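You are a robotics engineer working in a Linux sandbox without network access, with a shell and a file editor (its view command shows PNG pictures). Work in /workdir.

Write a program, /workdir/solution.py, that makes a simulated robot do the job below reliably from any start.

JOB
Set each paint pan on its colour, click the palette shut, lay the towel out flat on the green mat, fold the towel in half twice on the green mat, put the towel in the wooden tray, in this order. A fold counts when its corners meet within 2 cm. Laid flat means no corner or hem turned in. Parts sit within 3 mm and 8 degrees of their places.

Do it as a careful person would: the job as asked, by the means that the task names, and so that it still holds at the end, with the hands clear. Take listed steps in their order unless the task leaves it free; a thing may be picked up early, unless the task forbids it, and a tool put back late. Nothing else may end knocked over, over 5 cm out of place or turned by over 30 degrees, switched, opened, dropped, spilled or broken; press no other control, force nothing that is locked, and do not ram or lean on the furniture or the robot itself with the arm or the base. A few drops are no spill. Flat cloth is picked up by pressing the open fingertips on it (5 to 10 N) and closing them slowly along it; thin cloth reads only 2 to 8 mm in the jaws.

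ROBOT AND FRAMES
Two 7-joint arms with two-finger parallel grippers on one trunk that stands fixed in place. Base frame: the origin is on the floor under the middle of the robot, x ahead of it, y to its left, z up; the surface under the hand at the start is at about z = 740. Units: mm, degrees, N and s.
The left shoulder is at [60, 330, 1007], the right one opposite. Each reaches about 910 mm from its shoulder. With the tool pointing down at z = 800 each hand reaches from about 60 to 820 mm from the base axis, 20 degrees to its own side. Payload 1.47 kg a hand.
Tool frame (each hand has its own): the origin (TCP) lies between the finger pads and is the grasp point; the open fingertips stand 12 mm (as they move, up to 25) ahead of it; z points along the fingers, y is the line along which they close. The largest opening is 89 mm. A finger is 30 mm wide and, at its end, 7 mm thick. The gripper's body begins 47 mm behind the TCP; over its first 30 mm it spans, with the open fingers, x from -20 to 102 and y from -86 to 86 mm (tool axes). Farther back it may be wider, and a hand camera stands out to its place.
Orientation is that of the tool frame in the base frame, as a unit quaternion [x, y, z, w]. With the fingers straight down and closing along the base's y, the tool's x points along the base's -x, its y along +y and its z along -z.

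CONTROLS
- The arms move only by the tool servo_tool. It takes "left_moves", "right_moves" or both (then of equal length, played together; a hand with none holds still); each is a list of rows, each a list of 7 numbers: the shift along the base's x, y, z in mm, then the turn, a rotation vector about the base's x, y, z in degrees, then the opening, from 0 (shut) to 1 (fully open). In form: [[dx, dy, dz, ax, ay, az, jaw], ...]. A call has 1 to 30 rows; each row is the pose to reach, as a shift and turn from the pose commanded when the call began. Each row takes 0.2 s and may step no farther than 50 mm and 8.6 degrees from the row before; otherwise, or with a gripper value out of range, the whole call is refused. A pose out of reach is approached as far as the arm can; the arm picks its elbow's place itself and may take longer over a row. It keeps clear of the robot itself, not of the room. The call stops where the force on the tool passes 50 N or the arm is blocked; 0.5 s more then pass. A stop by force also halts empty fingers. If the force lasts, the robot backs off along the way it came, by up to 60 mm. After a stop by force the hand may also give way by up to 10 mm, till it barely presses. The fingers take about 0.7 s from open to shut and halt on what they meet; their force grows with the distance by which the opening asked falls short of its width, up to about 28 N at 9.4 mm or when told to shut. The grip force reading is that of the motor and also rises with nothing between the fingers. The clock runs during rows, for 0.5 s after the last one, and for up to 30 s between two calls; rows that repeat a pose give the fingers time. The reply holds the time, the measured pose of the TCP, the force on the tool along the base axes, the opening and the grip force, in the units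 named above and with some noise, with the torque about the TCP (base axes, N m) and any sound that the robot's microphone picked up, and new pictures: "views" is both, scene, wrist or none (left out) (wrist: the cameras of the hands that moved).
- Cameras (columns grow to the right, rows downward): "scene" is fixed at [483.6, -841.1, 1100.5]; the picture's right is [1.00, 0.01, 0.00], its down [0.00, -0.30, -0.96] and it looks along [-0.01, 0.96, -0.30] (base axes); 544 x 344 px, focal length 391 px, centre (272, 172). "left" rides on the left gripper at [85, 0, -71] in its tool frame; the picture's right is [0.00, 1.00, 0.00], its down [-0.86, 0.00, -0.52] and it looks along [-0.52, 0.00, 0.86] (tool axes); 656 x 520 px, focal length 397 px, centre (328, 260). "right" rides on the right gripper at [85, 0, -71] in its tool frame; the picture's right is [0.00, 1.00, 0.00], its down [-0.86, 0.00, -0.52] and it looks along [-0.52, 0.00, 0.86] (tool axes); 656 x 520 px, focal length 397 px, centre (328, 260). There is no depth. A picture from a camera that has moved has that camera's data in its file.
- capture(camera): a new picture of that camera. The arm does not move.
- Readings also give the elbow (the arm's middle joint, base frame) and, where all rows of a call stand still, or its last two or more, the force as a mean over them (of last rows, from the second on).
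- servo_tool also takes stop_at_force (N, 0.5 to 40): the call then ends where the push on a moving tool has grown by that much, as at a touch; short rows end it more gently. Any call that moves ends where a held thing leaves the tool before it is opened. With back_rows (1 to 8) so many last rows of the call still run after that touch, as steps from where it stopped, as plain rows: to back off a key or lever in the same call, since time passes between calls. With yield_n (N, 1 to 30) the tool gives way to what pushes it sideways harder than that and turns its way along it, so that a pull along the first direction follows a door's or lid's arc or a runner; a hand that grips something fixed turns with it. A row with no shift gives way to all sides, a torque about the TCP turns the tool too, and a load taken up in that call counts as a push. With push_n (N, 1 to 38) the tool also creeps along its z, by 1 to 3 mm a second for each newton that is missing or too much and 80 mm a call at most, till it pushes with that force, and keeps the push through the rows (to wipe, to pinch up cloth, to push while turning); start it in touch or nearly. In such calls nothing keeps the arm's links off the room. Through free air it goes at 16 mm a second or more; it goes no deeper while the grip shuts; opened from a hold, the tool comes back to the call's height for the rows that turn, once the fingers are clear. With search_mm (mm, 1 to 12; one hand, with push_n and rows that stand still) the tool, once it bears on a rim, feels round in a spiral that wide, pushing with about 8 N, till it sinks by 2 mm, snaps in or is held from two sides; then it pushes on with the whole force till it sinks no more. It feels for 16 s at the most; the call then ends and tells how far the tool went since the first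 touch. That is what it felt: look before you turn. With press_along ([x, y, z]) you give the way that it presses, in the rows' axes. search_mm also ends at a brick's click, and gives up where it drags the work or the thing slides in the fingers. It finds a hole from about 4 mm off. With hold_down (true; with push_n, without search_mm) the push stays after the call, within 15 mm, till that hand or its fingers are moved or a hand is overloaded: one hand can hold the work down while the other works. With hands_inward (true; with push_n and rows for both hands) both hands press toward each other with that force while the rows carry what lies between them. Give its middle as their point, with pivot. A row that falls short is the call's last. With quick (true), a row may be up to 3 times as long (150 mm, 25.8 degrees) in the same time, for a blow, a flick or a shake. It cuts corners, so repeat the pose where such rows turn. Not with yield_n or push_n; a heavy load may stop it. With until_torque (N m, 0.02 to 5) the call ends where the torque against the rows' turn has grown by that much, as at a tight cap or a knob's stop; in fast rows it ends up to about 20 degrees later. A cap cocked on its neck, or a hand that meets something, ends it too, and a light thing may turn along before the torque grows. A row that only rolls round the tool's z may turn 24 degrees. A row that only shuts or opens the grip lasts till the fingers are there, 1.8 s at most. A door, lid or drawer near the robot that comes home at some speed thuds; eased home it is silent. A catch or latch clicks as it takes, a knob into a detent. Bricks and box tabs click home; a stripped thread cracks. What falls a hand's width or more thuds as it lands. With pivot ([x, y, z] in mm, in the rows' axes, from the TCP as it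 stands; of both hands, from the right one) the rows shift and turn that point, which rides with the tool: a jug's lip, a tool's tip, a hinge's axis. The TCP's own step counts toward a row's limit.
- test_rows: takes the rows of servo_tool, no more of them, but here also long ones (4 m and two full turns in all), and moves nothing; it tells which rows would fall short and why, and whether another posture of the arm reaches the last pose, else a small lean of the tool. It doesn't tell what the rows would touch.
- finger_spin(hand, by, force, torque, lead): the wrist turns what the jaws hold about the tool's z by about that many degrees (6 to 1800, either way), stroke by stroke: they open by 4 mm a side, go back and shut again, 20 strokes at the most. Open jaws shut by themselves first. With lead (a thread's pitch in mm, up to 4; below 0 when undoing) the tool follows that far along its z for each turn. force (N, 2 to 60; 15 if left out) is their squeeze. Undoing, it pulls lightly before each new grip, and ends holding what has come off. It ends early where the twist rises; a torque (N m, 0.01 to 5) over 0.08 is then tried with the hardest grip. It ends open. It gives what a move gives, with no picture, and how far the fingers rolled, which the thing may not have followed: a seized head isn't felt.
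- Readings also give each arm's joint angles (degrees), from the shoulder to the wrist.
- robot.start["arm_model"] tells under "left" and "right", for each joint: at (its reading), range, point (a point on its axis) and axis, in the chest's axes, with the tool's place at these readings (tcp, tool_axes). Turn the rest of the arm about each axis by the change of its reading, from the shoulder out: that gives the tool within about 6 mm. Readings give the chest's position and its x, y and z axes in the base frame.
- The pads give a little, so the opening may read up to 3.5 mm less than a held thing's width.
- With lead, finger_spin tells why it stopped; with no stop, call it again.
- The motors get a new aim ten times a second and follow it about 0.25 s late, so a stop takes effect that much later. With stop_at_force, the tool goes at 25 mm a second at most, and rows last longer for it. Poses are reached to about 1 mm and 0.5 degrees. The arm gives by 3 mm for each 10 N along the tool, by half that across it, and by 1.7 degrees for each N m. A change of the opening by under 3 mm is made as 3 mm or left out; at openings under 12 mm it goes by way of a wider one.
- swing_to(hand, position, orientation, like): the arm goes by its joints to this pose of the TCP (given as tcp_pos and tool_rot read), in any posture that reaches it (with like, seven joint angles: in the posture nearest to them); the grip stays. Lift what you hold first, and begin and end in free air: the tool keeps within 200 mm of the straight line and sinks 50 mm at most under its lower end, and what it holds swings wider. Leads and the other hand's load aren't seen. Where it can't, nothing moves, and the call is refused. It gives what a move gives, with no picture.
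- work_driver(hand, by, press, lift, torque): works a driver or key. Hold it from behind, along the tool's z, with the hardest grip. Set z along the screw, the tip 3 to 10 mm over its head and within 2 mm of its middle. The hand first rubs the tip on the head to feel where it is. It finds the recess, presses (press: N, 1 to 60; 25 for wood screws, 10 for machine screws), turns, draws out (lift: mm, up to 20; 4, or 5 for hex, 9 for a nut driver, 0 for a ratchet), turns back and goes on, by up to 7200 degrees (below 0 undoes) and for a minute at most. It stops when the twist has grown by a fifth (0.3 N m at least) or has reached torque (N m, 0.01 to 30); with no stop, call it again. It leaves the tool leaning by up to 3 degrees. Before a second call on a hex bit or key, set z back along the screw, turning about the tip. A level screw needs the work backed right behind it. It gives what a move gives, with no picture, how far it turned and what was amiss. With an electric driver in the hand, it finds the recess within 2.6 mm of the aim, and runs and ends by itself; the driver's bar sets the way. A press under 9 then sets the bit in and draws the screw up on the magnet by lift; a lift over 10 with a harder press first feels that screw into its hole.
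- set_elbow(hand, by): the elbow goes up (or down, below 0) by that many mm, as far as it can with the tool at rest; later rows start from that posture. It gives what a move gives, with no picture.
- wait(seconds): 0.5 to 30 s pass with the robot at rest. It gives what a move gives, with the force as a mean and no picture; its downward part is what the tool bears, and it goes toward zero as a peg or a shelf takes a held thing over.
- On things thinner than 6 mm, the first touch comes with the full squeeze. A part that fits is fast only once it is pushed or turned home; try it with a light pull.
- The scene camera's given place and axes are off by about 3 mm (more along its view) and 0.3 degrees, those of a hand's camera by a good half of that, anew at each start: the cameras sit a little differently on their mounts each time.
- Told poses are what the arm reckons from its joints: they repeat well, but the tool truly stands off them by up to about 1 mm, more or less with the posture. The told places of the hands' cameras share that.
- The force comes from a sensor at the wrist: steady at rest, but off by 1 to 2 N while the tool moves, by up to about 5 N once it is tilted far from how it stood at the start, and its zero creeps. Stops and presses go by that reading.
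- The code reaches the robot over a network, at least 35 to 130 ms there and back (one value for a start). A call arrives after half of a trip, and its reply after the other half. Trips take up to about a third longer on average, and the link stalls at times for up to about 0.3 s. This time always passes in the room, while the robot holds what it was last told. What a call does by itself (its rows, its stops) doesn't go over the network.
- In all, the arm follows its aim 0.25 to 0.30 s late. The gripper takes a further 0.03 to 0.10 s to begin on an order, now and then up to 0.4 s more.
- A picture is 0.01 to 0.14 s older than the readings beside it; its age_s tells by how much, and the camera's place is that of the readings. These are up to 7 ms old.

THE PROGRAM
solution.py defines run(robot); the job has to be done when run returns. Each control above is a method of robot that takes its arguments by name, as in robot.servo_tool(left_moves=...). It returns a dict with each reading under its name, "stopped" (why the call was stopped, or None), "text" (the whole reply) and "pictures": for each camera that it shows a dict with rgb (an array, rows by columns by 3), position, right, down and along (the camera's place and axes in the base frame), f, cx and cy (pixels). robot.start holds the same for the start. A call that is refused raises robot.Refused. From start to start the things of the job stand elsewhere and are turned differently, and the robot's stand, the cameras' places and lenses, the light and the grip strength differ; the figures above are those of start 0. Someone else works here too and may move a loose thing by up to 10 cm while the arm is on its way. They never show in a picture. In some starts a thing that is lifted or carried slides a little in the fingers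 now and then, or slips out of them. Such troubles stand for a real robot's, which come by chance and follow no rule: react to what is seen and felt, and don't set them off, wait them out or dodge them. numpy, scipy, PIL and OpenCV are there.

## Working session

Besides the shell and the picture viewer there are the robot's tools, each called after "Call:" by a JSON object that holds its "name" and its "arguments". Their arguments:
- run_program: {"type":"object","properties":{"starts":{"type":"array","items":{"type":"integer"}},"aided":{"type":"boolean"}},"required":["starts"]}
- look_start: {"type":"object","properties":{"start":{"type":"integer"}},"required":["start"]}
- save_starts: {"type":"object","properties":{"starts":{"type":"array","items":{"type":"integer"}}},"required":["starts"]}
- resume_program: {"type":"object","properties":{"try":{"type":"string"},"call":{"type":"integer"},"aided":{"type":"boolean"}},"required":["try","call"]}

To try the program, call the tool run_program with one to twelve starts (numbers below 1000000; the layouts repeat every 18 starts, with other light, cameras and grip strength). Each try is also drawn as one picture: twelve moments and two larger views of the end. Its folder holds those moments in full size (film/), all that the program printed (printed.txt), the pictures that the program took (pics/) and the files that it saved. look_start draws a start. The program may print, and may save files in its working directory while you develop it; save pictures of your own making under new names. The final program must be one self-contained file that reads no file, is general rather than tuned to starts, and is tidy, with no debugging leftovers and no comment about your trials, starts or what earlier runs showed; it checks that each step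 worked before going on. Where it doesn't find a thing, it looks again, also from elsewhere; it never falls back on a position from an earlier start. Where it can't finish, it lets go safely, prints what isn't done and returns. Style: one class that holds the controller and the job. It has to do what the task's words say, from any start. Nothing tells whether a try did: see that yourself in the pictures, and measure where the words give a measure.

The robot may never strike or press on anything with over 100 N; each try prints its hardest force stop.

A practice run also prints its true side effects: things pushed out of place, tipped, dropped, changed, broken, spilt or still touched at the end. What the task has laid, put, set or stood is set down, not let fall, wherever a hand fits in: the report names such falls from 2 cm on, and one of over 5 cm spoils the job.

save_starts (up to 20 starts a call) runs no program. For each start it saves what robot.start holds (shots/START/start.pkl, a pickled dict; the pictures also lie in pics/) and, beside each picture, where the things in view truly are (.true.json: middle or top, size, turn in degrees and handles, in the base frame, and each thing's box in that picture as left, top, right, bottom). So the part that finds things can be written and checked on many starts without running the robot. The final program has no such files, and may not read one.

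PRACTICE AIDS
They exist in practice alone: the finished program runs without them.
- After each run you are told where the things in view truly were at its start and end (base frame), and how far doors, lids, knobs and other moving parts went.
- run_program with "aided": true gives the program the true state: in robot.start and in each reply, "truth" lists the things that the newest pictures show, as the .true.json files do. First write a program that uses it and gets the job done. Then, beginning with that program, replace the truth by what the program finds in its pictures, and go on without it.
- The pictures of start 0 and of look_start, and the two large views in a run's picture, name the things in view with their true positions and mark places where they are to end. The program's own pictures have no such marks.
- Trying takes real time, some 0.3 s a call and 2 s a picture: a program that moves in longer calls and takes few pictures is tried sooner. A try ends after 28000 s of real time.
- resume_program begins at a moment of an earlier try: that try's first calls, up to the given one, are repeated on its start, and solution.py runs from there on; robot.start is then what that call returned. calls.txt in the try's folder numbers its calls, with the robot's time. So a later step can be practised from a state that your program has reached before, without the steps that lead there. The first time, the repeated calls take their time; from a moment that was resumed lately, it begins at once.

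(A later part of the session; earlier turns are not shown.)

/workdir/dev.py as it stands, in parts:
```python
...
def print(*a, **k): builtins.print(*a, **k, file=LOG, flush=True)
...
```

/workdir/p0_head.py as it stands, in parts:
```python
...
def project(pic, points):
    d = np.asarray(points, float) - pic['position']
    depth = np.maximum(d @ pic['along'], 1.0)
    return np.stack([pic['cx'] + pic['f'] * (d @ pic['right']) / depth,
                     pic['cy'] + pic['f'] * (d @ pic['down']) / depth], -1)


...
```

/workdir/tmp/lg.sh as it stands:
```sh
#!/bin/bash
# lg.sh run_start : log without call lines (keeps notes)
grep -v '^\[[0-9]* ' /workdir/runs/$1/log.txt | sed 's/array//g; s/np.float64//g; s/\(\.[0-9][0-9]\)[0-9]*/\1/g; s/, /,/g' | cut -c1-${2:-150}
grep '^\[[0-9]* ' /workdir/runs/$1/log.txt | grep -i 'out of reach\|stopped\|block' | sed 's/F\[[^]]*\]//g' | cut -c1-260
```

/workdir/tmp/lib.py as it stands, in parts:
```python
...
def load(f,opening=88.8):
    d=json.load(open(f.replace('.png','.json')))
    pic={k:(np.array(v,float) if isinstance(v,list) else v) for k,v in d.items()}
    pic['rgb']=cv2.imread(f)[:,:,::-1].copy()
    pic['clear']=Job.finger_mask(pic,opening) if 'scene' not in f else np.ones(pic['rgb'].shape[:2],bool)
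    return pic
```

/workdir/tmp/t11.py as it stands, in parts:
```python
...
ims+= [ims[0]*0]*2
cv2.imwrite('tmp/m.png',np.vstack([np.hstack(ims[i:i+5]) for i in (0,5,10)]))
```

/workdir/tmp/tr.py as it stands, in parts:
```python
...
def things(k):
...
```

```bash
cd /workdir; cat p3_towel.py
```

```text
    # ------------------------------------------------------------------ the mat and the towel on it

    @staticmethod
    def green(rgb):
        """Where a plan view shows the mat, grid lines included."""
        tint = chroma(cv2.blur(rgb, (3, 3)))
        sure = (tint[..., 0] > 0.25) & (tint[..., 0] < 0.65) & (tint[..., 1] > 0.0) & (tint[..., 1] < 0.3)
        u, v = np.median(tint[sure], axis=0) if sure.sum() > 300 else (0.42, 0.12)
        mat = (tint[..., 0] > 0.55 * u) & (tint[..., 1] > v - 0.17)
        return ~opened(~mat, 2)

    def find_mat(self):
        for eye in ((450, 280, 1270), (450, 180, 1270), (450, 400, 1270)):
            self.move({'left': self.viewpoint('left', eye, vec(eye[0] + 30, eye[1], self.table), above=0)},
                      views='wrist')
            rgb, seen, xy = plan_view(self.picture('left'), (100, -400), (950, 900), self.table + 2, 2.0)
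            mat = largest(opened(self.green(rgb) & seen, 8))
            if mat.sum() < 100:
                continue
            box = cv2.minAreaRect(xy[mat].astype(np.float32))
            if min(box[1]) > 560 and max(box[1]) < 650:
                self.mat = cv2.boxPoints(box).astype(float)
                self.mat_low, self.mat_high = self.mat.min(0), self.mat.max(0)
                self.cloth_z = self.table + 2.0
                self.line = max(self.mat_low[1] + 75, 20)
                self.move({'left': self.parked('left')})
                return
        raise Unfinished('the green mat was not found')

    def on_mat(self, xy, margin):
        inside = np.ones(xy.shape[:-1], bool)
        middle = self.mat.mean(0)
        for a, b in zip(self.mat, np.roll(self.mat, 1, 0)):
            inside &= (xy - a) @ unit(middle - (a + b) / 2) > margin
        return inside

    def cloth_view(self, hand, low=None, high=None, lift=2.0):
        """Cloth seen on the mat from a hand: its mask, the mask of bare mat, and each cell's place."""
        low, high = (self.mat_low, self.mat_high) if low is None else (low, high)
        rgb, seen, xy = plan_view(self.picture(hand), low, high, self.cloth_z + lift)
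        seen &= self.on_mat(xy, 5)
        green = self.green(rgb)
        cloth = largest(closed(opened(seen & ~green, 3), 2))
        cloth = ndimage.binary_fill_holes(cloth)
        self.show(rgb, cloth, seen)
        return cloth, seen & ~cloth, xy

    @staticmethod
    def corner_at(cloth, xy, point):
        """The way into the cloth at a point of its outline, and the angle that the outline makes there."""
        near = cloth & (np.linalg.norm(xy - point, axis=-1) < 45)
        return unit(xy[near].mean(0) - point), 360.0 * near.sum() / (np.pi * 45 ** 2)

    def points_of(self, cloth, bare, xy):
        """The pointed places of the cloth's outline that have bare mat round them, sharpest first."""
        known = (cloth | bare).astype(np.float32)
        window = disc(40).astype(np.float32)
        angle = 360 * cv2.filter2D(cloth.astype(np.float32), -1, window, borderType=cv2.BORDER_CONSTANT) / window.sum()
        clear = cv2.erode(known, disc(6), borderValue=0) > 0
        rim = cloth & grown(bare, 1) & clear & (angle < 135)
        found = []
        for k in np.argsort(angle[rim]):
            point = xy[rim][k]
            if all(dist(point, other[0]) > 60 for other in found):
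                found.append((point, *self.corner_at(cloth, xy, point)))
        return found

    @staticmethod
    def outline(cloth, xy):
        """The four-sided figure that fits the cloth's edge, and how far the edge strays from it."""
        if cloth.sum() < 5000:
            return None, np.inf
        contour = max(cv2.findContours(cloth.astype(np.uint8), cv2.RETR_EXTERNAL, cv2.CHAIN_APPROX_NONE)[0], key=len)
        edge = xy[contour[:, 0, 1], contour[:, 0, 0]]
        quad = cv2.boxPoints(cv2.minAreaRect(edge.astype(np.float32))).astype(float)
        for band in (25, 10, 5):
            lines = []
            for a, b in zip(quad, np.roll(quad, -1, 0)):
                along = unit(b - a)
                run, off = (edge - a) @ along, (edge - a) @ (along[1], -along[0])
                near = edge[(abs(off) < band) & (run > 15) & (run < dist(a, b) - 15)]
                if len(near) < 40:
                    return quad, np.inf
                lines.append(cv2.fitLine(near.astype(np.float32), cv2.DIST_L1, 0, 0.01, 0.01).ravel())
            quad = np.array([p[2:] + p[:2] * np.linalg.solve(np.stack([p[:2], -q[:2]], 1), q[2:] - p[2:])[0]
                             for p, q in zip(np.roll(lines, 1, 0), lines)], float)
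        stray = max(abs(cv2.pointPolygonTest(quad.astype(np.float32), tuple(map(float, p)), True)) for p in edge[::3])
        stray = max(stray, *(np.linalg.norm(edge - corner, axis=1).min() for corner in quad))
        middle = quad.mean(0)
        return np.array(sorted(quad, key=lambda p: heading(p - middle))), stray

    def parked(self, hand):
        xy = (420, self.line + 480) if hand == 'left' else (420, self.mat_low[1] - 200)
        return self.pose(hand, xy, self.table + 300, 0, max(self.cmd[hand][6], 30))

    def survey(self, middle):
        """The cloth on the mat as the left hand sees it from above, with the right hand out of the way."""
        eye = vec(middle[0] - 60, middle[1], self.cloth_z + 470)
        self.move({'left': self.viewpoint('left', eye, vec(*middle, self.cloth_z)), 'right': self.parked('right')},
                  views='wrist')
        view = self.cloth_view('left')
        for hand in HANDS:
            self.untwist(hand)
        return view

    def towel_view(self, spot):
        """The towel, on the mat or off it, as the right hand sees it from above: its mask and each cell's place."""
        rgb, seen, xy = self.whole_view(self.look_down(spot, 430), self.table + 12, 2.0)
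        tint = chroma(cv2.blur(rgb, (3, 3))) - self.grey
        beige = (tint[..., 1] > 0.06) & (abs(tint[..., 0] + 0.05) < 0.1)
        near = self.on_mat(xy, -80) | self.on_mat(xy + (0, 250), -80) & (xy[..., 0] > self.mat_low[0])
        cloth = seen & near & np.where(self.on_mat(xy, 12), ~self.green(rgb), beige)
        cloth = largest(opened(closed(opened(cloth, 2), 8), 14))
        self.show(rgb, cloth, seen)
        return cloth, xy

    # ------------------------------------------------------------------ handling cloth

    def flush(self, hand, point, z, yaw, jaw):
        """The pose that has both fingertips on the level z."""
        pose = self.pose(hand, point, z, yaw, jaw, give=way(yaw))
        pose[2] += 15 * abs(axes(pose)[2, 0])
        return pose

    def has_cloth(self, hand):
        return self.cmd[hand][6] == 0 and self.opening(hand) > 0.7

    def pinch(self, grips, span, z, press=8.0):
        """Press the open fingertips on the cloth, close them slowly along it and lift; tells whether all hold it."""
        level = {hand: z for hand in grips}

        def pose(hand, jaw, height=0.0, rub=0.0):
            point, yaw = grips[hand]
            return self.flush(hand, point + rub * way(yaw), level[hand] + height, yaw, jaw)

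        self.move({hand: [pose(hand, span, 50), pose(hand, span, 14), pose(hand, span, 5)] + [pose(hand, span)] * 3
                   for hand in grips}, step=[48] + [30] * 5)
        for hand in grips:
            level[hand] -= np.clip(0.5 * (press - self.force(hand)[2]), -6, 6)
        jaws = (*np.linspace(span, 13, int(span / 9)), 0, 0, 0)
        self.move({hand: [pose(hand, jaw, rub=0.6 * (-1) ** k) for k, jaw in enumerate(jaws)] for hand in grips})
        self.move({hand: self.shifted(hand, dz=30) for hand in grips})
        print('PINCH', span, [(hand, self.opening(hand)) for hand in grips])
        return all(self.has_cloth(hand) for hand in grips)

    def slide(self, strokes, press=4.0):
        """Press the shut fingertips on the cloth and draw it along, from the first point of a stroke to the second."""
        level = {hand: self.cloth_z for hand in strokes}
        yaws = {hand: self.easy_yaw(hand, a, heading(b - a) + 90) for hand, (a, b) in strokes.items()}
        if len(strokes) == 2:
            yaws = {hand: SIDE[hand] * 90 + wrap(yaw - 90, 180) for hand, yaw in yaws.items()}
        leans = {hand: max((self.pose(hand, p, self.cloth_z, yaws[hand], 0)[4:6] for p in stroke), key=np.linalg.norm)
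                 for hand, stroke in strokes.items()}

        def pose(hand, end, height=0.0):
            pose = self.pose(hand, strokes[hand][end], level[hand] + height, yaws[hand], 0, leans[hand])
            pose[2] += abs(axes(pose)[2, :2]) @ (15, 7)
            return pose

        self.move({hand: [pose(hand, 0, 60), pose(hand, 0, 14), pose(hand, 0, 5)] + [pose(hand, 0)] * 3
                   for hand in strokes}, step=[48] + [30] * 5)
        for hand in strokes:
            level[hand] -= np.clip(0.3 * (press - self.force(hand)[2]), -6, 4)
        self.move({hand: [pose(hand, 0), pose(hand, 1), pose(hand, 1), pose(hand, 1, 45)] for hand in strokes},
                  step=[16, 16, 16, 30])

    def carry(self, ways, **options):
        """Move with cloth in the shut jaws, and make sure that it is still there."""
        self.move(ways, **options)
        if any(self.cmd[hand][6] == 0 and not self.has_cloth(hand) for hand in ways):
            raise Mishap('the towel slipped out')

    def let_go(self, hands, jaw=44.0):
        self.move({hand: [self.shifted(hand, dz=1.5, jaw=jaw), self.shifted(hand, dz=3, jaw=jaw),
                          self.shifted(hand, dz=70, jaw=jaw)] for hand in hands}, step=36)

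    def set_down(self):
        """After a mishap: lower whatever cloth the hands still hold onto the mat, let go and draw back."""
        held = [hand for hand in HANDS if self.has_cloth(hand)]
        for hand in set(HANDS) - set(held):
            self.move({hand: [self.shifted(hand, dz=50, jaw=44), self.parked(hand)]})
        if held:
            spots = {'right': vec(400, self.line + 40), 'left': vec(400, self.line + 190)}
            high = max(self.table + 150, *(self.tips(hand)[2] for hand in held))
            self.move({hand: [self.pose(hand, spots[hand] + (130, 0), high),
                              self.pose(hand, spots[hand], self.cloth_z + 20)] for hand in held})
            self.let_go(held)
            self.move({hand: self.parked(hand) for hand in held})

    def take_towel(self, spots):
        """Look for the towel from above these places and pinch it up with the right hand, wherever it lies."""
        for spot in spots:
            for _ in range(3):
                cloth, xy = self.towel_view(spot)
                depth = 2.0 * ndimage.distance_transform_edt(cloth)
                if depth.max() < 40:
                    break
                point = min(xy[depth > min(50, depth.max() - 4)], key=lambda p: dist(p, SHOULDER['right'][:2]))
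                yaw = heading(point - SHOULDER['right'][:2])
                print('heap', point, depth.max(), yaw)
                self.move({'right': self.flush('right', point, self.table + 100, yaw, 60)})
                if self.pinch({'right': (point, yaw)}, 60, self.table + 5):
                    inward = unit(vec(480, self.line + 150) - point)
                    self.carry({'right': [self.pose('right', point + 40 * inward, self.table + 140),
                                          self.pose('right', point + 130 * inward, self.table + 380)]})
                    return
                self.let_go(['right'])
        raise Unfinished('the towel could not be found and picked up')

    def take_corner(self, hand, point, inward):
        """Look at a corner from close by and pinch a pleat across it, well clear of its tip."""
        out = heading(point - SHOULDER[hand][:2])
        yaw = out + wrap(heading(inward) + 90 * SIDE[hand] - out)
        yaw = yaw if abs(yaw - out) < 135 else self.easy_yaw(hand, point, yaw)
        for span in (46, 54, 60):
            self.move({hand: self.flush(hand, point + 30 * inward, self.cloth_z + 90, yaw, span)}, views='wrist')
            found = [p for p in self.points_of(*self.cloth_view(hand, point - 130, point + 130)) if dist(p[0], point) < 70]
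            print('corner', hand, point.round(), inward.round(2), found)
            if not found:
                raise Mishap('the corner is not where it was seen')
            point, inward, _ = min(found, key=lambda p: dist(p[0], point))
            yaw += wrap(heading(inward) + 90 - yaw, 180)
            self.facing[hand] = wrap(yaw - heading(inward))
            if self.pinch({hand: (point + (span - 2) * inward, yaw)}, span, self.cloth_z, 8 + 2 * (span > 46)):
                return
        raise Mishap('the corner cannot be pinched up')

    def trail(self, hand):
        """Hang the towel from one hand and draw its lowest tip out on the mat; returns the tip and the way in."""
        free, side = OTHER[hand], SIDE[hand]
        start = vec(self.mat_low[0] + 240, max(self.mat_low[1], -80) + (30 if hand == 'left' else 280))
        top = 510.0
        if self.cmd[free][6] == 0:
            self.carry({hand: self.pose(hand, start, self.cloth_z + 400),
                        free: self.pose(free, start - (0, side * 190), self.cloth_z + 270)})
            self.move({free: self.shifted(free, jaw=FULL)})
        watch = self.viewpoint(free, vec(start[0] - 30, start[1] - side * 310, self.cloth_z + 400),
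                               vec(start[0], start[1] + side * 90, self.cloth_z), above=0)
        self.carry({hand: [self.pose(hand, start, self.cloth_z + top)] * 4, free: watch}, views='wrist')
        cloth, bare, xy = self.cloth_view(free)
        eye = self.picture(free)['position']
        length = 300.0
        if cloth.sum() > 300:
            seen_at = xy[cloth][np.argmax(-side * xy[cloth][:, 1])]
            share = (start[1] - eye[1]) / (seen_at[1] - eye[1])
            length = float(np.clip(top - (eye[2] - self.cloth_z) * (1 - share), 200, 480))
        print('length', length)
        for _ in range(3):
            path = [(0, 25), (70, -20), (215, -160), (260, -170)]
            self.carry({hand: [self.pose(hand, start + (0, side * s), self.cloth_z + max(length + h, 50))
                               for s, h in path]}, step=40)
            cloth, bare, xy = self.cloth_view(free)
            if cloth.sum() > 300:
                tip = xy[cloth][np.argmax(-side * xy[cloth][:, 1])]
                print('tip', tip, self.tips(hand), self.corner_at(cloth, xy, tip))
                if side * (self.tips(hand)[1] - tip[1]) > 170:
                    return tip, self.corner_at(cloth, xy, tip)[0]
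            self.carry({hand: self.pose(hand, start, self.cloth_z + length + 25)})
            length -= 70
        raise Mishap('no corner of the towel came to lie on the mat')

    def abreast(self, right, span, height, inward):
        """Poses of both hands side by side, each turned so that the cloth leaves it the given way."""
        poses = {}
        for hand in HANDS:
            point = right + (0, span * (hand == 'left'))
            out = heading(point - SHOULDER[hand][:2])
            yaw = out + wrap(inward * -SIDE[hand] + self.facing[hand] - out)
            poses[hand] = self.pose(hand, point, self.cloth_z + height, yaw)
        return poses

    def stretch(self, right, span, height, inward):
        """Raise both hands and part them until the cloth between them is taut; returns their distance."""
        while span < 450:
            self.carry({hand: [pose] * 3 for hand, pose in self.abreast(right, span, height, inward).items()})
            pull = (self.force('right') - self.force('left'))[1] / 2
            print('stretch', span, pull)
            if pull > 0.6:
                return span - min(3 * pull, 8)
            span += 10 if pull > 0.3 else 16
        return span

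    def lay(self, right, span, inward, path, **options):
        """Lay down the sheet that hangs between the hands; path tells their x, height and how far they close in."""
        poses = [self.abreast(right + (x, close), span - 2 * close, height, inward) for x, height, close in path]
        self.carry({hand: [pose[hand] for pose in poses] for hand in HANDS}, **options)

    # ------------------------------------------------------------------ spreading the towel

    def take_diagonal(self):
        """From any hold of the right hand, take the lowest corner in turn until two opposite ones are held."""
        hand = 'right'
        for turn in range(5):
            self.take_corner(OTHER[hand], *self.trail(hand))
            hand = OTHER[hand]
            if turn > 2 or turn and max(map(self.opening, HANDS)) < 3.7:
                span = self.stretch(vec(290, self.line), 332, 275, 90)
                print('SPAN', span)
                if span > (340 if turn > 2 else 368):
                    return span
        raise Mishap('no two opposite corners were found')

    def take_long_hem(self, span):
        """Lay the towel down as a triangle; the hand that is nearer to the free corner on top takes that one."""
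        def aside(hand):
            cloth, _, xy = self.cloth_view(hand)
            tip = min(xy[cloth], key=lambda p: p[0], default=(0, np.inf))
            print('aside', hand, tip, self.tips(hand))
            return abs(tip[1] - self.tips(hand)[1])

        right = vec(600, self.line)
        self.lay(right, span, 90, [(-320, 265, 0), (-200, 190, 0), (-70, 65, 0)], step=36, views='wrist')
        hand = min(HANDS, key=aside)
        self.lay(right, span, 90, [(-15, 25, 0), (0, 5, 0)], step=36)
        self.let_go([hand])
        held = self.tips(OTHER[hand])[:2]
        middle = vec(480, held[1] + 260 * SIDE[hand])
        self.move({hand: self.viewpoint(hand, vec(*middle, self.cloth_z + 400), vec(*middle, self.cloth_z))}, views='wrist')
        points = [p for p in self.points_of(*self.cloth_view(hand)) if p[0][0] < 490 and 265 < dist(p[0], held) < 420]
        print(points)
        if not points:
            raise Mishap('the corner at the end of the long hem is hidden')
        self.take_corner(hand, *max(points, key=lambda p: dist(p[0], held))[:2])
        self.carry({hand: self.pose(hand, held + (-60, 260 * SIDE[hand]), self.cloth_z + 160),
                    OTHER[hand]: self.pose(OTHER[hand], held, self.cloth_z + 160)})

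    def lay_by_hem(self, trailing):
        """Let the sheet hang by the long hem in the hands and lay it down trailing along x (1) or against it (-1)."""
        right, inward = vec(480 - 150 * trailing, self.line), 90 - 45 * trailing
        span = self.stretch(right + (320 * trailing, 0), 270, 310, inward)
        path = [(330, 290, 0), (215, 215, 0), (55, 70, 0), (-25, 45, 0), (-25, 30, 0), (8, 7, 12)]
        self.lay(right, span, inward, np.multiply(path, (trailing, 1, 1)), step=[48, 36, 36, 30, 20, 14])
        self.let_go(HANDS)

    def free_hem(self, trailing, x):
        """Look at the towel: its corners, how far it is from flat, and the trailing corners with their ways in."""
        cloth, _, xy = self.survey((x, self.line + 150))
        quad, stray = self.outline(cloth, xy)
        print('quad', None if quad is None else quad.round().tolist(), stray)
        if quad is None:
            raise Mishap('the towel does not lie open')
        sides = np.linalg.norm(quad - np.roll(quad, 1, 0), axis=1)
        stray = max(stray, *abs(sides - np.tile(TOWEL, 2) + 6))
        print('sides', sides, stray)
        ends = quad[[1, 2]] if trailing > 0 else quad[[0, 3]]
        along = heading(ends[1] - ends[0])
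        if abs(dist(*ends) - TOWEL[0]) > 45:
            raise Mishap('the towel does not lie open')
        return quad, stray, {'right': (ends[0], way(along + 45 * trailing)), 'left': (ends[1], way(along + 135 * trailing))}

    def lay_out(self):
        """Lay the towel down by a long hem and draw it flat by the other one; if need be, again the other way."""
        self.take_long_hem(self.take_diagonal())
        for trailing, bound in ((1, 13), (-1, 15), (1, 17), (-1, 17)):
            self.lay_by_hem(trailing)
            corners = self.free_hem(trailing, 470 - 35 * trailing)[2]
            starts = {hand: point + 31 * inward for hand, (point, inward) in corners.items()}
            middle, half = (starts['left'] + starts['right']) / 2, dist(*starts.values()) / 2 + 2
            middle += np.clip((480 + 160 * trailing, self.line + 150) - middle, (-140, -25), (140, 25))
            self.slide({hand: (starts[hand], middle + (0, half * SIDE[hand])) for hand in HANDS})
            quad, stray, corners = self.free_hem(trailing, 460 + 35 * trailing)
            if stray < bound:
                return quad
            self.take_corner('right', *corners['right'])
            self.carry({'right': self.shifted('right', dy=30)})
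            self.take_corner('left', *corners['left'])
        raise Mishap('the towel does not come to lie flat')
```

```bash
cd /workdir; cat p4_fold.py dev.py body.py mk.sh
```

```text
    # ------------------------------------------------------------------ folding the towel and putting it away

    def fold_lengthwise(self, quad, start):
        """Lift the towel by the middles of its short hems and lay it down doubled, with the right hand at start."""
        ends = {'right': quad[:2].mean(0), 'left': quad[2:].mean(0)}
        yaw = heading(ends['left'] - ends['right'])
        for span in (46, 54, 60):
            if self.pinch({hand: (ends[hand] - SIDE[hand] * 16 * way(yaw), yaw) for hand in HANDS
                           if not self.has_cloth(hand)}, span, self.cloth_z):
                break
        else:
            raise Mishap('the hems cannot be pinched up')
        half, across = dist(*ends.values()) / 2 - 14.5, way(SLANT + 90)
        middle = start + half * way(SLANT)

        def both(middle, yaw, height, lean):
            return {hand: self.pose(hand, middle + SIDE[hand] * half * way(yaw), self.cloth_z + height, yaw,
                                    lean=lean * way(yaw + 90), give=way(yaw + 90)) for hand in HANDS}

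        for poses, step in (
                ([both(quad.mean(0), yaw, 155, 0)] * 2 + [both(middle + 165 * across, SLANT, 155, 25)] * 3, 30),
                ([both(middle + 130 * across, SLANT, 120, 25), both(middle + 35 * across, SLANT, 30, 30),
                  both(middle, SLANT, 9, 30)], 22)):
            self.carry({hand: [pose[hand] for pose in poses] for hand in HANDS}, step=step)
        self.let_go(['left'], 22)
        self.pat(middle + half * way(SLANT) + 122 * across, 2.5)

    def hand_over(self, start):
        """Raise the strip's end by its crease, so that the left hand can take the doubled hem by its faces."""
        crease = vec(*(start + 22 * way(SLANT)), self.cloth_z + 100)
        inward, down = hem_axes(20, 45)
        hem = crease - 16 * inward + 78 * down
        raised = aimed(crease, down, inward, 0, SLANT)
        inward, down = hem_axes(32, 45)

        def bite(depth, jaw, lift=0.0):
            tips = hem + (0, 0, lift) + (depth + ahead(jaw) - ahead(0)) * inward
            return aimed(tips, inward, -down, jaw, SLANT - 90)

        self.carry({'right': raised,
                    'left': [self.pose('left', start + 250 * way(SLANT + 90) + 120 * way(SLANT), 930, SLANT - 45, 50),
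                             self.pose('left', start + 170 * way(SLANT + 90), 880, SLANT - 60, 50), bite(-55, 50, 15)]})
        self.move({'left': [bite(-45, 50)] * 3}, views='wrist')
        self.carry({'left': [bite(20, jaw) for jaw in (50, 50, 25, 0, 0)]}, step=25, views='wrist')
        loose = self.shifted('right', jaw=16)
        self.move({'right': [loose, loose - vec(*(35 * axes(loose)[:, 2]), 0, 0, 0, 0),
                             self.pose('right', start + (40, -110), 930, 0, 16)]}, step=[30, 30, 48])

    def fold_across(self):
        """Turn the strip's end over like a page and lay its corners on those of the far end."""
        base, along, across = self.tips('left')[:2], way(SLANT), way(SLANT + 90)

        def page(run, side, height, tilt):
            inward, down = hem_axes(tilt, 0)
            return aimed(vec(*(base + run * along + side * across), self.cloth_z + height), inward, -down, 0, SLANT - 90)

        self.carry({'left': [page(0, 22, 70, 38), page(0, 22, 130, 60), page(15, 22, 185, 80), page(80, 22, 178, 85)]},
                   step=24, views='wrist')
        cloth, bare, xy = self.cloth_view('left', lift=3.0)
        points = xy[cloth & grown(bare, 1)] - base
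        points = points[np.linalg.norm(points - 284 * along - 60 * across, axis=1) < 70]
        if not len(points):
            raise Mishap('the far end of the towel is not where it should be')
        corner = points[np.argmax(points @ (along + across))]
        run, side = corner @ along - 20, corner @ across - 49
        print('far corner', base + corner, run, side)
        self.carry({'left': [page(run - 90, side, 135, 110), page(run - 25, side, 70, 125), page(run, side, 15, 132)]},
                   step=20, views='wrist')
        loose = self.shifted('left', jaw=13)
        self.move({'left': [loose, loose, loose + vec(*(22 * along), 12, 0, 0, 0, 0),
                            self.pose('left', base + run * along, self.cloth_z + 90, jaw=13)]}, step=[20, 20, 15, 40])
        self.pat(base + corner - 18 * along - 22 * across, 5)
        return base + corner - 100 * along - 75 * across

    def pat(self, point, thickness):
        """Press corners that stand up down with the left hand's fingertips."""
        poses = [self.pose('left', point, self.cloth_z + height, SLANT - 90, 13)
                 for height in (60, 25, thickness, thickness, 50)]
        self.move({'left': poses}, step=[48, 30, 10, 10, 25])

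    def check_packet(self, middle):
        """The middle of the folded towel's last crease, and the way from there to its corners."""
        cloth, _, xy = self.survey(middle)
        points = xy[cloth]
        if len(points) < 20000:
            raise Mishap('the folded towel is not where it should be')
        yaw = SLANT + wrap(cv2.minAreaRect(points.astype(np.float32))[2] - SLANT, 90)
        run, side = points @ way(yaw), points @ way(yaw + 90)
        print('packet', yaw, np.ptp(run), np.ptp(side), len(points))
        if not (185 < np.ptp(run) < 225 and 135 < np.ptp(side) < 175):
            raise Mishap('the folds are not even')
        middle = np.percentile(side, (2, 98)).mean()
        return run[abs(side - middle) < 15].min() * way(yaw) + middle * way(yaw + 90), yaw

    def locate_tray(self):
        """The tray's place, turned so that it points to the mat."""
        for spot in [self.mat_low + (190, -150)] + self.right_of_mat():
            rgb, seen, xy = self.whole_view(self.look_down(spot, 430), self.table + TRAY_TOP, 2.0)
            tint = chroma(cv2.blur(rgb, (3, 3))) - self.grey
            wood = opened(closed(opened(seen & (tint[..., 0] < -0.1) & (tint[..., 1] > 0.08), 1), 3), 5)
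            self.show(rgb, wood, seen)
            for place in boxes(wood, xy, TRAY, 22):
                print('tray', place)
                return vec(*place[:2], 90 + wrap(place[2] - 90, 180))
        raise Unfinished('the tray was not found')

    def tow(self, crease, yaw, tray):
        """Bite the folded towel's crease and tow it, with its corners trailing, off the mat and into the tray."""
        turn, inner = self.easy_yaw('right', crease, yaw + 90) - yaw, crease + 27 * way(yaw)

        def bite(jaw, height, rub=0.0):
            return self.pose('right', inner - jaw / 2 * way(yaw) + rub * way(yaw + 90),
                             self.cloth_z + height + 2.8 - jaw / 32, yaw + turn, jaw, lean=3.6 * way(yaw))

        def towing(xy, height, back, lean):
            return self.pose('right', xy, self.cloth_z + height, yaw + turn + wrap(back - yaw), 0, lean=lean * way(back))

        self.move({'right': [bite(44, 80), bite(44, 25), bite(44, 8)] + [bite(44, 0)] * 3,
                   'left': self.parked('left')}, step=[48] + [30] * 5)
        height = -np.clip(0.3 * (3 - self.force('right')[2]), -4, 2)
        self.carry({'right': [bite(jaw, height, 0.6 * (-1) ** k) for k, jaw in enumerate((44, 36, 28, 20, 13, 0, 0, 0))]})
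        ends = [inner + 130 * way(yaw), placed(tray, (140, 0))]
        bend = dist(*ends) / 2.6
        tail = interpolate.CubicHermiteSpline((0, 1), ends, [-3 * bend * way(yaw), -3 * bend * way(tray[2])])
        self.carry({'right': [towing(tail(t) + 130 * unit(tail(t, 1)), min(60, 20 + 160 * t), heading(-tail(t, 1)),
                                     min(40, 10 + 96 * t)) for t in np.linspace(0, 1, 9)]}, step=36, views='wrist')
        self.carry({'right': [towing(placed(tray, (run, 0)), height, tray[2], lean)
                              for run, height, lean in ((-28, 50, 40), (-78, 22, 35), (-78, 15, 35))]}, step=24)
        loose, back = self.shifted('right', jaw=16), -way(tray[2])
        self.move({'right': [loose, loose, loose + vec(*(18 * back), 22, 0, 0, 0, 0),
                             loose + vec(*(45 * back), 90, 0, 0, 0, 0)]}, step=[20, 20, 15, 40])

    def check_tray(self, tray):
        self.move({'right': self.pose('right', placed(tray, (0, -130)), self.table + 280, tray[2], 30)})
        self.untwist('right')
        cloth, xy = self.towel_view(tray[:2] + (60, 0))
        points = placed(vec(0, 0, -tray[2]), xy[cloth] - tray[:2])
        print('in tray', len(points) * 4, points.min(0), points.max(0))
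        if len(points) < 6000 or (abs(points) > np.divide(TRAY, 2) + 3).any():
            raise Mishap('the towel does not lie folded in the tray')

    def fold_towel(self, quad):
        start = vec(420, np.clip(self.mat_low[1] + 125, 60, 140))
        self.fold_lengthwise(quad, start)
        self.hand_over(start)
        return self.check_packet(self.fold_across())

    def stow_towel(self, crease, yaw):
        tray = self.locate_tray()
        self.tow(crease, yaw, tray)
        self.check_tray(tray)

    def tidy_towel(self):
        """Lay the towel out, fold it and put it away; after a mishap, begin again from wherever it lies."""
        spots = [self.mat_low + (450, -100), vec(450, self.line + 130), self.mat_low + (190, -100)]
        for _ in range(6):
            try:
                self.take_towel(spots + self.right_of_mat())
                quad = self.lay_out()
                note('FLAT', self)
                packet = self.fold_towel(quad)
                note('FOLDED', self)
                return self.stow_towel(*packet)
            except Mishap as mishap:
                note(f'MISHAP {mishap}', self)
                self.set_down()
                spots = [vec(450, self.line + 130), self.mat_low + (190, -100), self.mat_low + (450, -100)]
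        raise Unfinished('the towel does not lie folded in the tray')

import time, pickle, builtins
LOG = open('log.txt', 'w') if __import__('os').getcwd().count('runs') else None
def print(*a, **k): builtins.print(*a, **k, file=LOG, flush=True)
def show(self, rgb, mask, seen=None):
    im = np.clip(rgb[:, :, ::-1], 0, 255).astype(np.uint8).copy()
    if seen is not None: im[~seen] //= 2
    cs, _ = cv2.findContours(mask.astype(np.uint8), cv2.RETR_LIST, cv2.CHAIN_APPROX_NONE)
    cv2.drawContours(im, cs, -1, (0, 0, 255), 1)
    self.shown = getattr(self, 'shown', 0) + 1
    cv2.imwrite(f'v{self.shown:02d}_{self.ncall}.png', im[::-1, ::-1])
def truth(r):
    for t in r.get('truth', []):
        if t['name'] == 'towel':
            T = np.array(t['own_corners'])
            print('    TOWEL', T.astype(int).tolist(), t['lies_open'], t['top_z'], [round(dist(T[a], T[b])) for a, b in ((0, 3), (1, 2), (0, 1), (2, 3), (0, 2), (1, 3))])
            return np.array(t['own_corners'])
def call(self, name, **kw):
    t = time.time(); c0 = self.state['clock']
    self.state = r = getattr(self.robot, name)(**kw)
    self.ncall += 1
    self.heard += ' '.join(line for line in self.state['text'].split('\n') if line.startswith('heard'))
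    notes = [l[:70] for l in r['text'].split('\n') if not l.startswith(('left_', 'right_', 'chest', 'clock', 'left joints', 'right joints'))]
    print(f"[{self.ncall} {name[:5]} t={r['clock']} +{r['clock']-c0:.1f} real {time.time()-t:.0f}]", *[f"{h[0]} {' '.join(f'{v:g}' for v in self.measured(h).round(1))} F{np.round(self.force(h),1).tolist()} g{r[h+'_finger_force']:.0f} q{[int(r[h+'_joint angles'][i]) for i in (0,1,2,6)]}".replace(', ',',') for h in HANDS if h + '_moves' in kw or kw.get('hand') == h], *notes)
    if r.get('pictures') and not getattr(self, 'quiet', 0): self.T = truth(r)
    return r
Job.show = show; Job.call = call; Job.ncall = 0
def known_mat(j, cx, cy):
    j.mat = np.array([[-1, -1], [-1, 1], [1, 1], [1, -1]]) * 300.0 + (cx, cy)
    j.mat_low, j.mat_high = j.mat.min(0), j.mat.max(0); j.cloth_z = 742.0; j.line = max(j.mat_low[1] + 75, 20)
def gaps(j):
    T = j.T[:, :2]
    print('   GAPS', [round(dist(T[a], T[b])) for a, b in ((0, 3), (1, 2), (0, 1), (2, 3), (0, 2), (1, 3))])
def snap(j, hand, tag, target, r=110, flip=False):
    pic = j.picture(hand)
    u, v = project(pic, target).astype(int)
    im = cv2.copyMakeBorder(pic['rgb'][:, :, ::-1].copy(), 300, 300, 300, 300, 0)
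    im = im[v + 300 - r:v + 300 + r, u + 300 - int(1.3 * r):u + 300 + int(1.3 * r)]
    cv2.imwrite(f's_{tag}.png', im[::-1, ::-1] if flip else im)
def rep(j, tag, u, n):
    print('   UN', tag, (j.T[:, :2] @ u).round().astype(int).tolist(), (j.T[:, :2] @ n).round().astype(int).tolist(), j.T[:, 2].astype(int).tolist())
def halves(j, q):
    order = np.argsort(q @ way(45))
    return q[order[:2]].mean(0), q[order[2:]].mean(0)
def gaps3(j):
    T = j.T
    print('   GAPS3', [round(dist(T[a], T[b])) for a, b in ((0, 3), (1, 2), (0, 1), (2, 3), (0, 2), (1, 3))])

def parts(j):
    for t in j.state.get('truth', []):
        if t['name'] in ('paint pan', 'palette lid', 'pocket palette'): print('   TRUE', t['name'], t['centre'], t['yaw'], t['tilt'], t['foot_top_z'])

def grey(j):
    pic = j.look_down(j.right_of_mat()[0], 430)
    tints = chroma(pic['rgb'][pic['clear']])
    j.grey = np.median(tints[(abs(tints) < 0.2).all(1)], axis=0); print('grey', j.grey)

def note(text, j):
    T = getattr(j, 'T', None)
    g = [round(dist(T[a], T[b])) for a, b in ((0, 3), (1, 2), (0, 1), (2, 3), (0, 2), (1, 3))] if T is not None else ''
    builtins.print(j.ncall, text, g); print('NOTE', j.ncall, text, g)

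def run(robot):
    j = Job(robot)
    j.find_mat(); grey(j)
    try:
        j.tidy_towel()
        note('DONE', j)
    except (Unfinished, Mishap) as e:
        builtins.print('UNFINISHED', e)
#!/bin/bash
cd /workdir; cat p0_head.py p1_ctl.py $(ls p2_*.py 2>/dev/null) p3_towel.py $(ls p4_*.py 2>/dev/null) dev.py body.py > solution.py; python3 -m py_compile solution.py; date
```

```bash
cd /workdir; ls runs | tail -20; for r in runs/05[234]*; do echo "== $r"; grep -E "^(PINCH|SPAN|NOTE|length|sides)" $r/log.txt | awk '/NOTE/{print; exit} {print}' | sed -e "s/[()',]//g" -e 's/\[//g; s/\]//g' | cut -c1-90 | tr '\n' ';' | cut -c1-700; echo; done
```

```text
049_start5
049_start6
050_start1
050_start10
050_start2
050_start7
050_start8
050_start9
051_start10
051_start11
051_start12
051_start8
052_start17
052_start8
053_start17
053_start8
054_start1
054_start14
054_start16
054_start8
== runs/052_start17
length 300.0;length 473.5315526856472;

== runs/052_start8
length 333.40388235765255;length 451.9393785184207;

== runs/053_start17
length 300.0;length 480.0;sides 383.36342129 239.67247513 386.53947198 269.86304774 False;sides 396.24931681 289.35424791 391.52807137 296.26184082 False;sides 402.98462456 272.39588243 359.58316205 268.7728492  False;sides 394.5604248  294.6418457  392.58766602 296.47436553 False;sides 385.49290207 261.76797485 394.07239562 267.47779523 False;sides 394.31305378 294.44605527 394.77779773 297.72022396 True;

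== runs/053_start8
length 342.790900124617;length 427.43129004202683;sides 354.01094596 266.36486428 267.53260701 231.63229004 False;

== runs/054_start1
PINCH 60 right 3.7;length 326.28177855274635;PINCH 46 left 2.5;length 346.2949846860643;PINCH 46 right 4.0;length 326.7638015373865;PINCH 46 left 4.0;length 299.6715731370745;PINCH 46 right 1.9;NOTE 44 MISHAP the towel slipped out 165 209 43 98 172 186;

== runs/054_start14
PINCH 60 right 4.0;length 300.0;PINCH 46 left 2.9;length 385.8408728421291;PINCH 46 right 2.9;SPAN 324;length 451.5688435746995;PINCH 46 left 9.2;length 480.0;PINCH 46 right 2.9;SPAN 377.18;PINCH 46 right 2.0;sides 338.29161501 256.5741104  372.04927884 263.98466092 55.70838499041099;sides 347.99596514 298.61554648 369.71606005 289.64917856 46.00403486476392;PINCH 46 right 3.3;PINCH 46 left 0.0;PINCH 54 left 2.9;sides 367.65795693 267.450251   359.56084048 240.52848372 53.47151628437993;sides 371.16002311 303.34070013 359.96368225 288.9057147  34.03631775019494;PINCH 46 right 2.0;PINCH 46 left 2.4;sides 357.56595512 260.99566223 367.47589336 265.32263184 36.43404487858032;sides 356.88073758 

== runs/054_start16
PINCH 60 right 2.9;length 361.9347205222358;PINCH 46 left 5.3;length 413.03716465665764;PINCH 46 right 1.7;length 461.28457824481677;PINCH 46 left 0.0;PINCH 54 left 2.9;SPAN 361.48;length 431.34098617271064;PINCH 46 right 2.9;SPAN 328.145;length 428.84840698869476;PINCH 46 left 2.9;SPAN 339.075;NOTE 60 MISHAP no two opposite corners were found 168 211 207 258 340 53;

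== runs/054_start8
PINCH 60 right 3.5;length 300.0;PINCH 46 left 2.6;length 444.2562901718402;PINCH 46 right 3.8;length 429.90539731806905;PINCH 46 left 2.6;SPAN 355.42;length 437.1257162532854;PINCH 46 right 2.9;SPAN 397.72;PINCH 46 right 2.9;sides 225.41950578 460.51337737 225.41949195 460.5133576  inf;NOTE 68 MISHAP the towel does not lie open 252 238 376 273 460 125;
```

```bash
cd /workdir; python3 - <<'E'
import sys; sys.path.insert(0,'tmp')
from tr import things
import json
for k in range(18):
    T=things(k)
    t=[x for x in (T if isinstance(T,list) else T.values()) if isinstance(x,dict) and x.get('name')=='towel']
    if t:
        t=t[0]; print(k, [[round(v) for v in c] for c in t['own_corners']], t['top_z'], t['lies_open'])
    if k==0: print(t)
E
cat tmp/tr.py tmp/lib.py tmp/mo.py
```

```text
0 [[761, -69, 754], [821, -216, 741], [757, -147, 772], [662, -9, 741]] 798.0 0.26
{'name': 'towel', 'centre': [754.0, -119.0, 758.0], 'corners': [[638.0, -95.0, 744.0], [807.0, -238.0, 750.0], [844.0, -93.0, 749.0], [659.0, -1.0, 753.0]], 'top_z': 798.0, 'own_corners': [[761.0, -69.0, 754.0], [821.0, -216.0, 741.0], [757.0, -147.0, 772.0], [662.0, -9.0, 741.0]], 'lies_open': 0.26, 'box': [46, 314, 225, 444]}
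1 [[838, -93, 751], [905, -207, 741], [840, -149, 783], [743, -10, 743]] 797.0 0.27
2 [[772, -89, 741], [834, -217, 742], [784, -135, 779], [722, 4, 742]] 799.0 0.25
3 [[761, -168, 754], [821, -316, 741], [757, -247, 772], [662, -108, 741]] 798.0 0.26
4 [[770, -95, 741], [818, -230, 741], [799, -145, 783], [694, 4, 741]] 797.0 0.25
5 [[772, -103, 741], [857, -219, 754], [770, -67, 782], [685, -26, 742]] 797.0 0.25
6 [[824, -201, 741], [899, -304, 741], [858, -235, 783], [747, -96, 741]] 799.0 0.25
7 [[764, -185, 747], [835, -317, 744], [749, -195, 770], [674, -125, 741]] 792.0 0.28
8 [[765, -195, 741], [840, -308, 742], [755, -219, 781], [662, -131, 743]] 794.0 0.26
9 [[777, -229, 743], [839, -365, 746], [762, -291, 763], [701, -154, 742]] 797.0 0.26
10 [[773, -164, 749], [836, -301, 741], [783, -225, 776], [680, -96, 741]] 796.0 0.25
11 [[776, -160, 747], [831, -310, 741], [779, -236, 769], [701, -89, 743]] 800.0 0.25
12 [[761, -119, 754], [821, -266, 741], [757, -197, 772], [662, -59, 741]] 798.0 0.26
13 [[762, -50, 741], [829, -160, 741], [794, -102, 799], [695, 64, 743]] 809.0 0.25
14 [[811, -219, 754], [871, -366, 741], [807, -297, 772], [712, -159, 741]] 798.0 0.26
15 [[764, -64, 744], [825, -172, 741], [771, -47, 776], [678, 53, 743]] 791.0 0.26
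16 [[791, -170, 746], [833, -316, 741], [748, -306, 747], [696, -107, 741]] 797.0 0.28
17 [[744, 9, 741], [821, -92, 742], [775, -38, 787], [681, 112, 743]] 799.0 0.26
import json,glob,numpy as np
def things(k):
    out=[]
    for f in sorted(glob.glob(f'/workdir/shots/{k}/pics/*.true.json')):
        t=json.load(open(f))
        for x in (t if isinstance(t,list) else t['things']):
            c=x.get('centre',x.get('top'))
            if not any(o['name']==x['name'] and o.get('centre',o.get('top'))==c for o in out): out.append(x)
    return out
import json,cv2,sys,numpy as np
sys.path.insert(0,'/workdir')
from solution import *
def load(f,opening=88.8):
    d=json.load(open(f.replace('.png','.json')))
    pic={k:(np.array(v,float) if isinstance(v,list) else v) for k,v in d.items()}
    pic['rgb']=cv2.imread(f)[:,:,::-1].copy()
    pic['clear']=Job.finger_mask(pic,opening) if 'scene' not in f else np.ones(pic['rgb'].shape[:2],bool)
    return pic
import sys,cv2,numpy as np,glob,os
# usage: mo.py out cols scale files...
out,cols,sc=sys.argv[1],int(sys.argv[2]),float(sys.argv[3])
ims=[]
for f in sys.argv[4:]:
    im=cv2.imread(f)
    im=cv2.resize(im,None,fx=sc,fy=sc,interpolation=cv2.INTER_AREA if sc<1 else cv2.INTER_CUBIC)
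    cv2.putText(im,os.path.basename(f)[:-4],(4,14),0,0.5,(0,255,255),1)
    ims.append(im)
H=max(i.shape[0] for i in ims);W=max(i.shape[1] for i in ims)
rows=(len(ims)+cols-1)//cols
M=np.zeros((H*rows,W*cols,3),np.uint8)
for k,im in enumerate(ims):
    r,c=divmod(k,cols);M[r*H:r*H+im.shape[0],c*W:c*W+im.shape[1]]=im
cv2.imwrite(out,M)
```

```bash
cd /workdir; ls runs/054_start1/ runs/054_start1/pics | head -70; bash tmp/lg.sh 054_start1 | head -40
```

```text
runs/054_start1/:
calls.txt
film
film.png
log.txt
pics
printed.txt
solution.py
v01_6.png
v02_12.png
v03_13.png
v04_15.png
v05_16.png
v06_22.png
v07_23.png
v08_24.png
v09_30.png
v10_31.png
v11_32.png
v12_38.png
v13_39.png
v14_40.png
v15_49.png
v16_55.png
v17_56.png
v18_58.png
v19_59.png
v20_65.png
v21_66.png
v22_67.png
v23_73.png
v24_74.png
v25_75.png
v26_82.png
v27_83.png
v28_84.png
v29_91.png
v30_92.png
v31_94.png
v32_95.png
v33_104.png
v34_110.png
v35_111.png
v36_112.png
v37_118.png
v38_119.png
v39_120.png
v40_126.png
v41_127.png
v42_128.png
v43_134.png
v44_135.png
v45_136.png
v46_143.png
v47_144.png
v48_145.png
v49_154.png
v50_163.png
v51_169.png
v52_170.png
v53_172.png
v54_174.png
v55_175.png
v56_184.png
v57_191.png
v58_197.png
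v59_203.png
v60_204.png
v61_205.png

    TOWEL [[838,-93,751],[905,-207,741],[840,-149,783],[743,-10,743]] 0.27 797.0 [126,97,133,174,65,255]
    TOWEL [[838,-93,751],[905,-207,741],[840,-149,783],[743,-10,743]] 0.27 797.0 [126,97,133,174,65,255]
grey [ 0.01 -0.04]
    TOWEL [[838,-93,751],[905,-207,741],[840,-149,783],[743,-10,743]] 0.27 797.0 [126,97,133,174,65,255]
heap [769.1 -62.8] 77.66 20.64
PINCH 60 [('right',3.7)]
    TOWEL [[509,308,1044],[504,218,989],[450,161,1130],[479,282,1203]] 0.12 1277.0 [164,161,106,144,180,225]
length 326.28
tip [548. 124.] [482.         -18.         898.28] (([-0.42,-0.90]),(110.57))
tip [451. 188.] [482.         -18.         828.28] (([ 0.26,-0.96]),(122.06))
    TOWEL [[575,164,753],[450,185,749],[499,-37,743],[495,29,766]] 0.28 877.0 [157,227,127,70,215,163]
corner left [451. 188.] [ 0.27 -0.96] [(([449.,187.]),([ 0.30,-0.95]),(105.08))]
PINCH 46 [('left',2.5)]
    TOWEL [[565,60,1251],[484,12,1232],[477,26,989],[555,17,964]] 0.11 1267.0 [290,244,96,82,278,277]
length 346.29
tip [434.  59.] [482.         252.         918.29] (([0.39 ,0.92]),(105.93))
    TOWEL [[562,307,888],[481,274,901],[450,166,743],[527,134,744]] 0.25 932.0 [228,194,88,83,231,215]
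corner right [434.  59.] [0.39 0.92] [(([434., 56.]),([0.40,0.91]),(113.51))]
PINCH 46 [('right',4.0)]
    TOWEL [[527,241,987],[403,265,966],[478,247,1160],[540,232,1192]] 0.11 1261.0 [206,209,128,71,180,266]
length 326.76
tip [469. 166.] [482.         -18.         898.76] (([-0.25,-0.96]),(133.15))
    TOWEL [[459,104,743],[426,102,743],[489,-15,814],[518,-52,829]] 0.24 910.0 [188,151,33,49,142,199]
corner left [469. 166.] [-0.26 -0.97] [(([481.,172.]),([-0.63,-0.76 ]),(113.23))]
PINCH 46 [('left',4.0)]
    TOWEL [[497,-3,1170],[489,4,1191],[476,33,953],[545,-21,982]] 0.12 1268.0 [195,240,24,92,221,218]
length 299.67
tip [418.  41.] [482.         252.         871.67] (([0.56,0.82]),(109.61))
    TOWEL [[454,248,795],[484,272,815],[414,89,743],[511,102,744]] 0.24 893.0 [165,209,43,98,172,186]
corner right [418.  41.] [0.56 0.83] [(([405., 42.]),([0.73,0.68]),(98.46))]
PINCH 46 [('right',1.9)]
NOTE 44 MISHAP the towel slipped out [165,209,43,98,172,186]
    TOWEL [[419,242,752],[393,202,743],[507,322,743],[521,275,743]] 0.24 806.0 [108,166,49,49,119,147]
heap [398.86 201.66] 74.0 57.48
PINCH 60 [('right',9.3)]
    TOWEL [[438,264,1200],[467,260,1200],[508,308,1006],[468,315,1056]] 0.11 1292.0 [156,204,29,64,211,154]
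length 325.67
tip [519. 124.] [482.         -18.         897.67] (([ 0.24,-0.96]),(120.08))
tip [526. 171.] [482.         -18.         827.67] (([ 0.00,-0.99 ]),(128.85))
    TOWEL [[460,8,763],[447,-14,787],[551,175,769],[527,165,763]] 0.19 859.0 [171,216,35,27,190,198]
```

```bash
cd /workdir; ls runs/054_start1/pics | head -14; python3 - <<'E'
import sys; sys.path.insert(0,'tmp')
from lib import *
import glob
from tr import things
ims=[]
for k in (1,14,8,16):
    fs=sorted(glob.glob(f'runs/054_start{k}/pics/*right.png'))
    f=fs[2]; pic=load(f)
    T=np.array([x for x in things(k) if x['name']=='towel'][0]['own_corners'])
    c=project(pic,T.mean(0)).astype(int)
    im=cv2.copyMakeBorder(pic['rgb'][:,:,::-1].copy(),200,200,200,200,0)
    im=im[c[1]+200-140:c[1]+200+140,c[0]+200-140:c[0]+200+140]
    im=cv2.resize(im,None,fx=2.3,fy=2.3,interpolation=cv2.INTER_CUBIC)
    for i,p in enumerate(project(pic,T)):
        q=((p-c+140)*2.3).astype(int); cv2.circle(im,tuple(q),3,(0,0,255),1); cv2.putText(im,str(i),tuple(q+5),0,0.6,(0,0,255),1)
    ims.append(im); print(f)
cv2.imwrite('tmp/m.png',np.vstack([np.hstack(ims[:2]),np.hstack(ims[2:])]))
E
```

```text
000_left.json
000_left.png
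000_right.json
000_right.png
000_scene.json
000_scene.png
002_left.json
002_left.png
007_right.json
007_right.png
008_right.json
008_right.png
016_left.json
016_left.png
runs/054_start1/pics/008_right.png
runs/054_start14/pics/008_right.png
runs/054_start8/pics/008_right.png
runs/054_start16/pics/008_right.png
```

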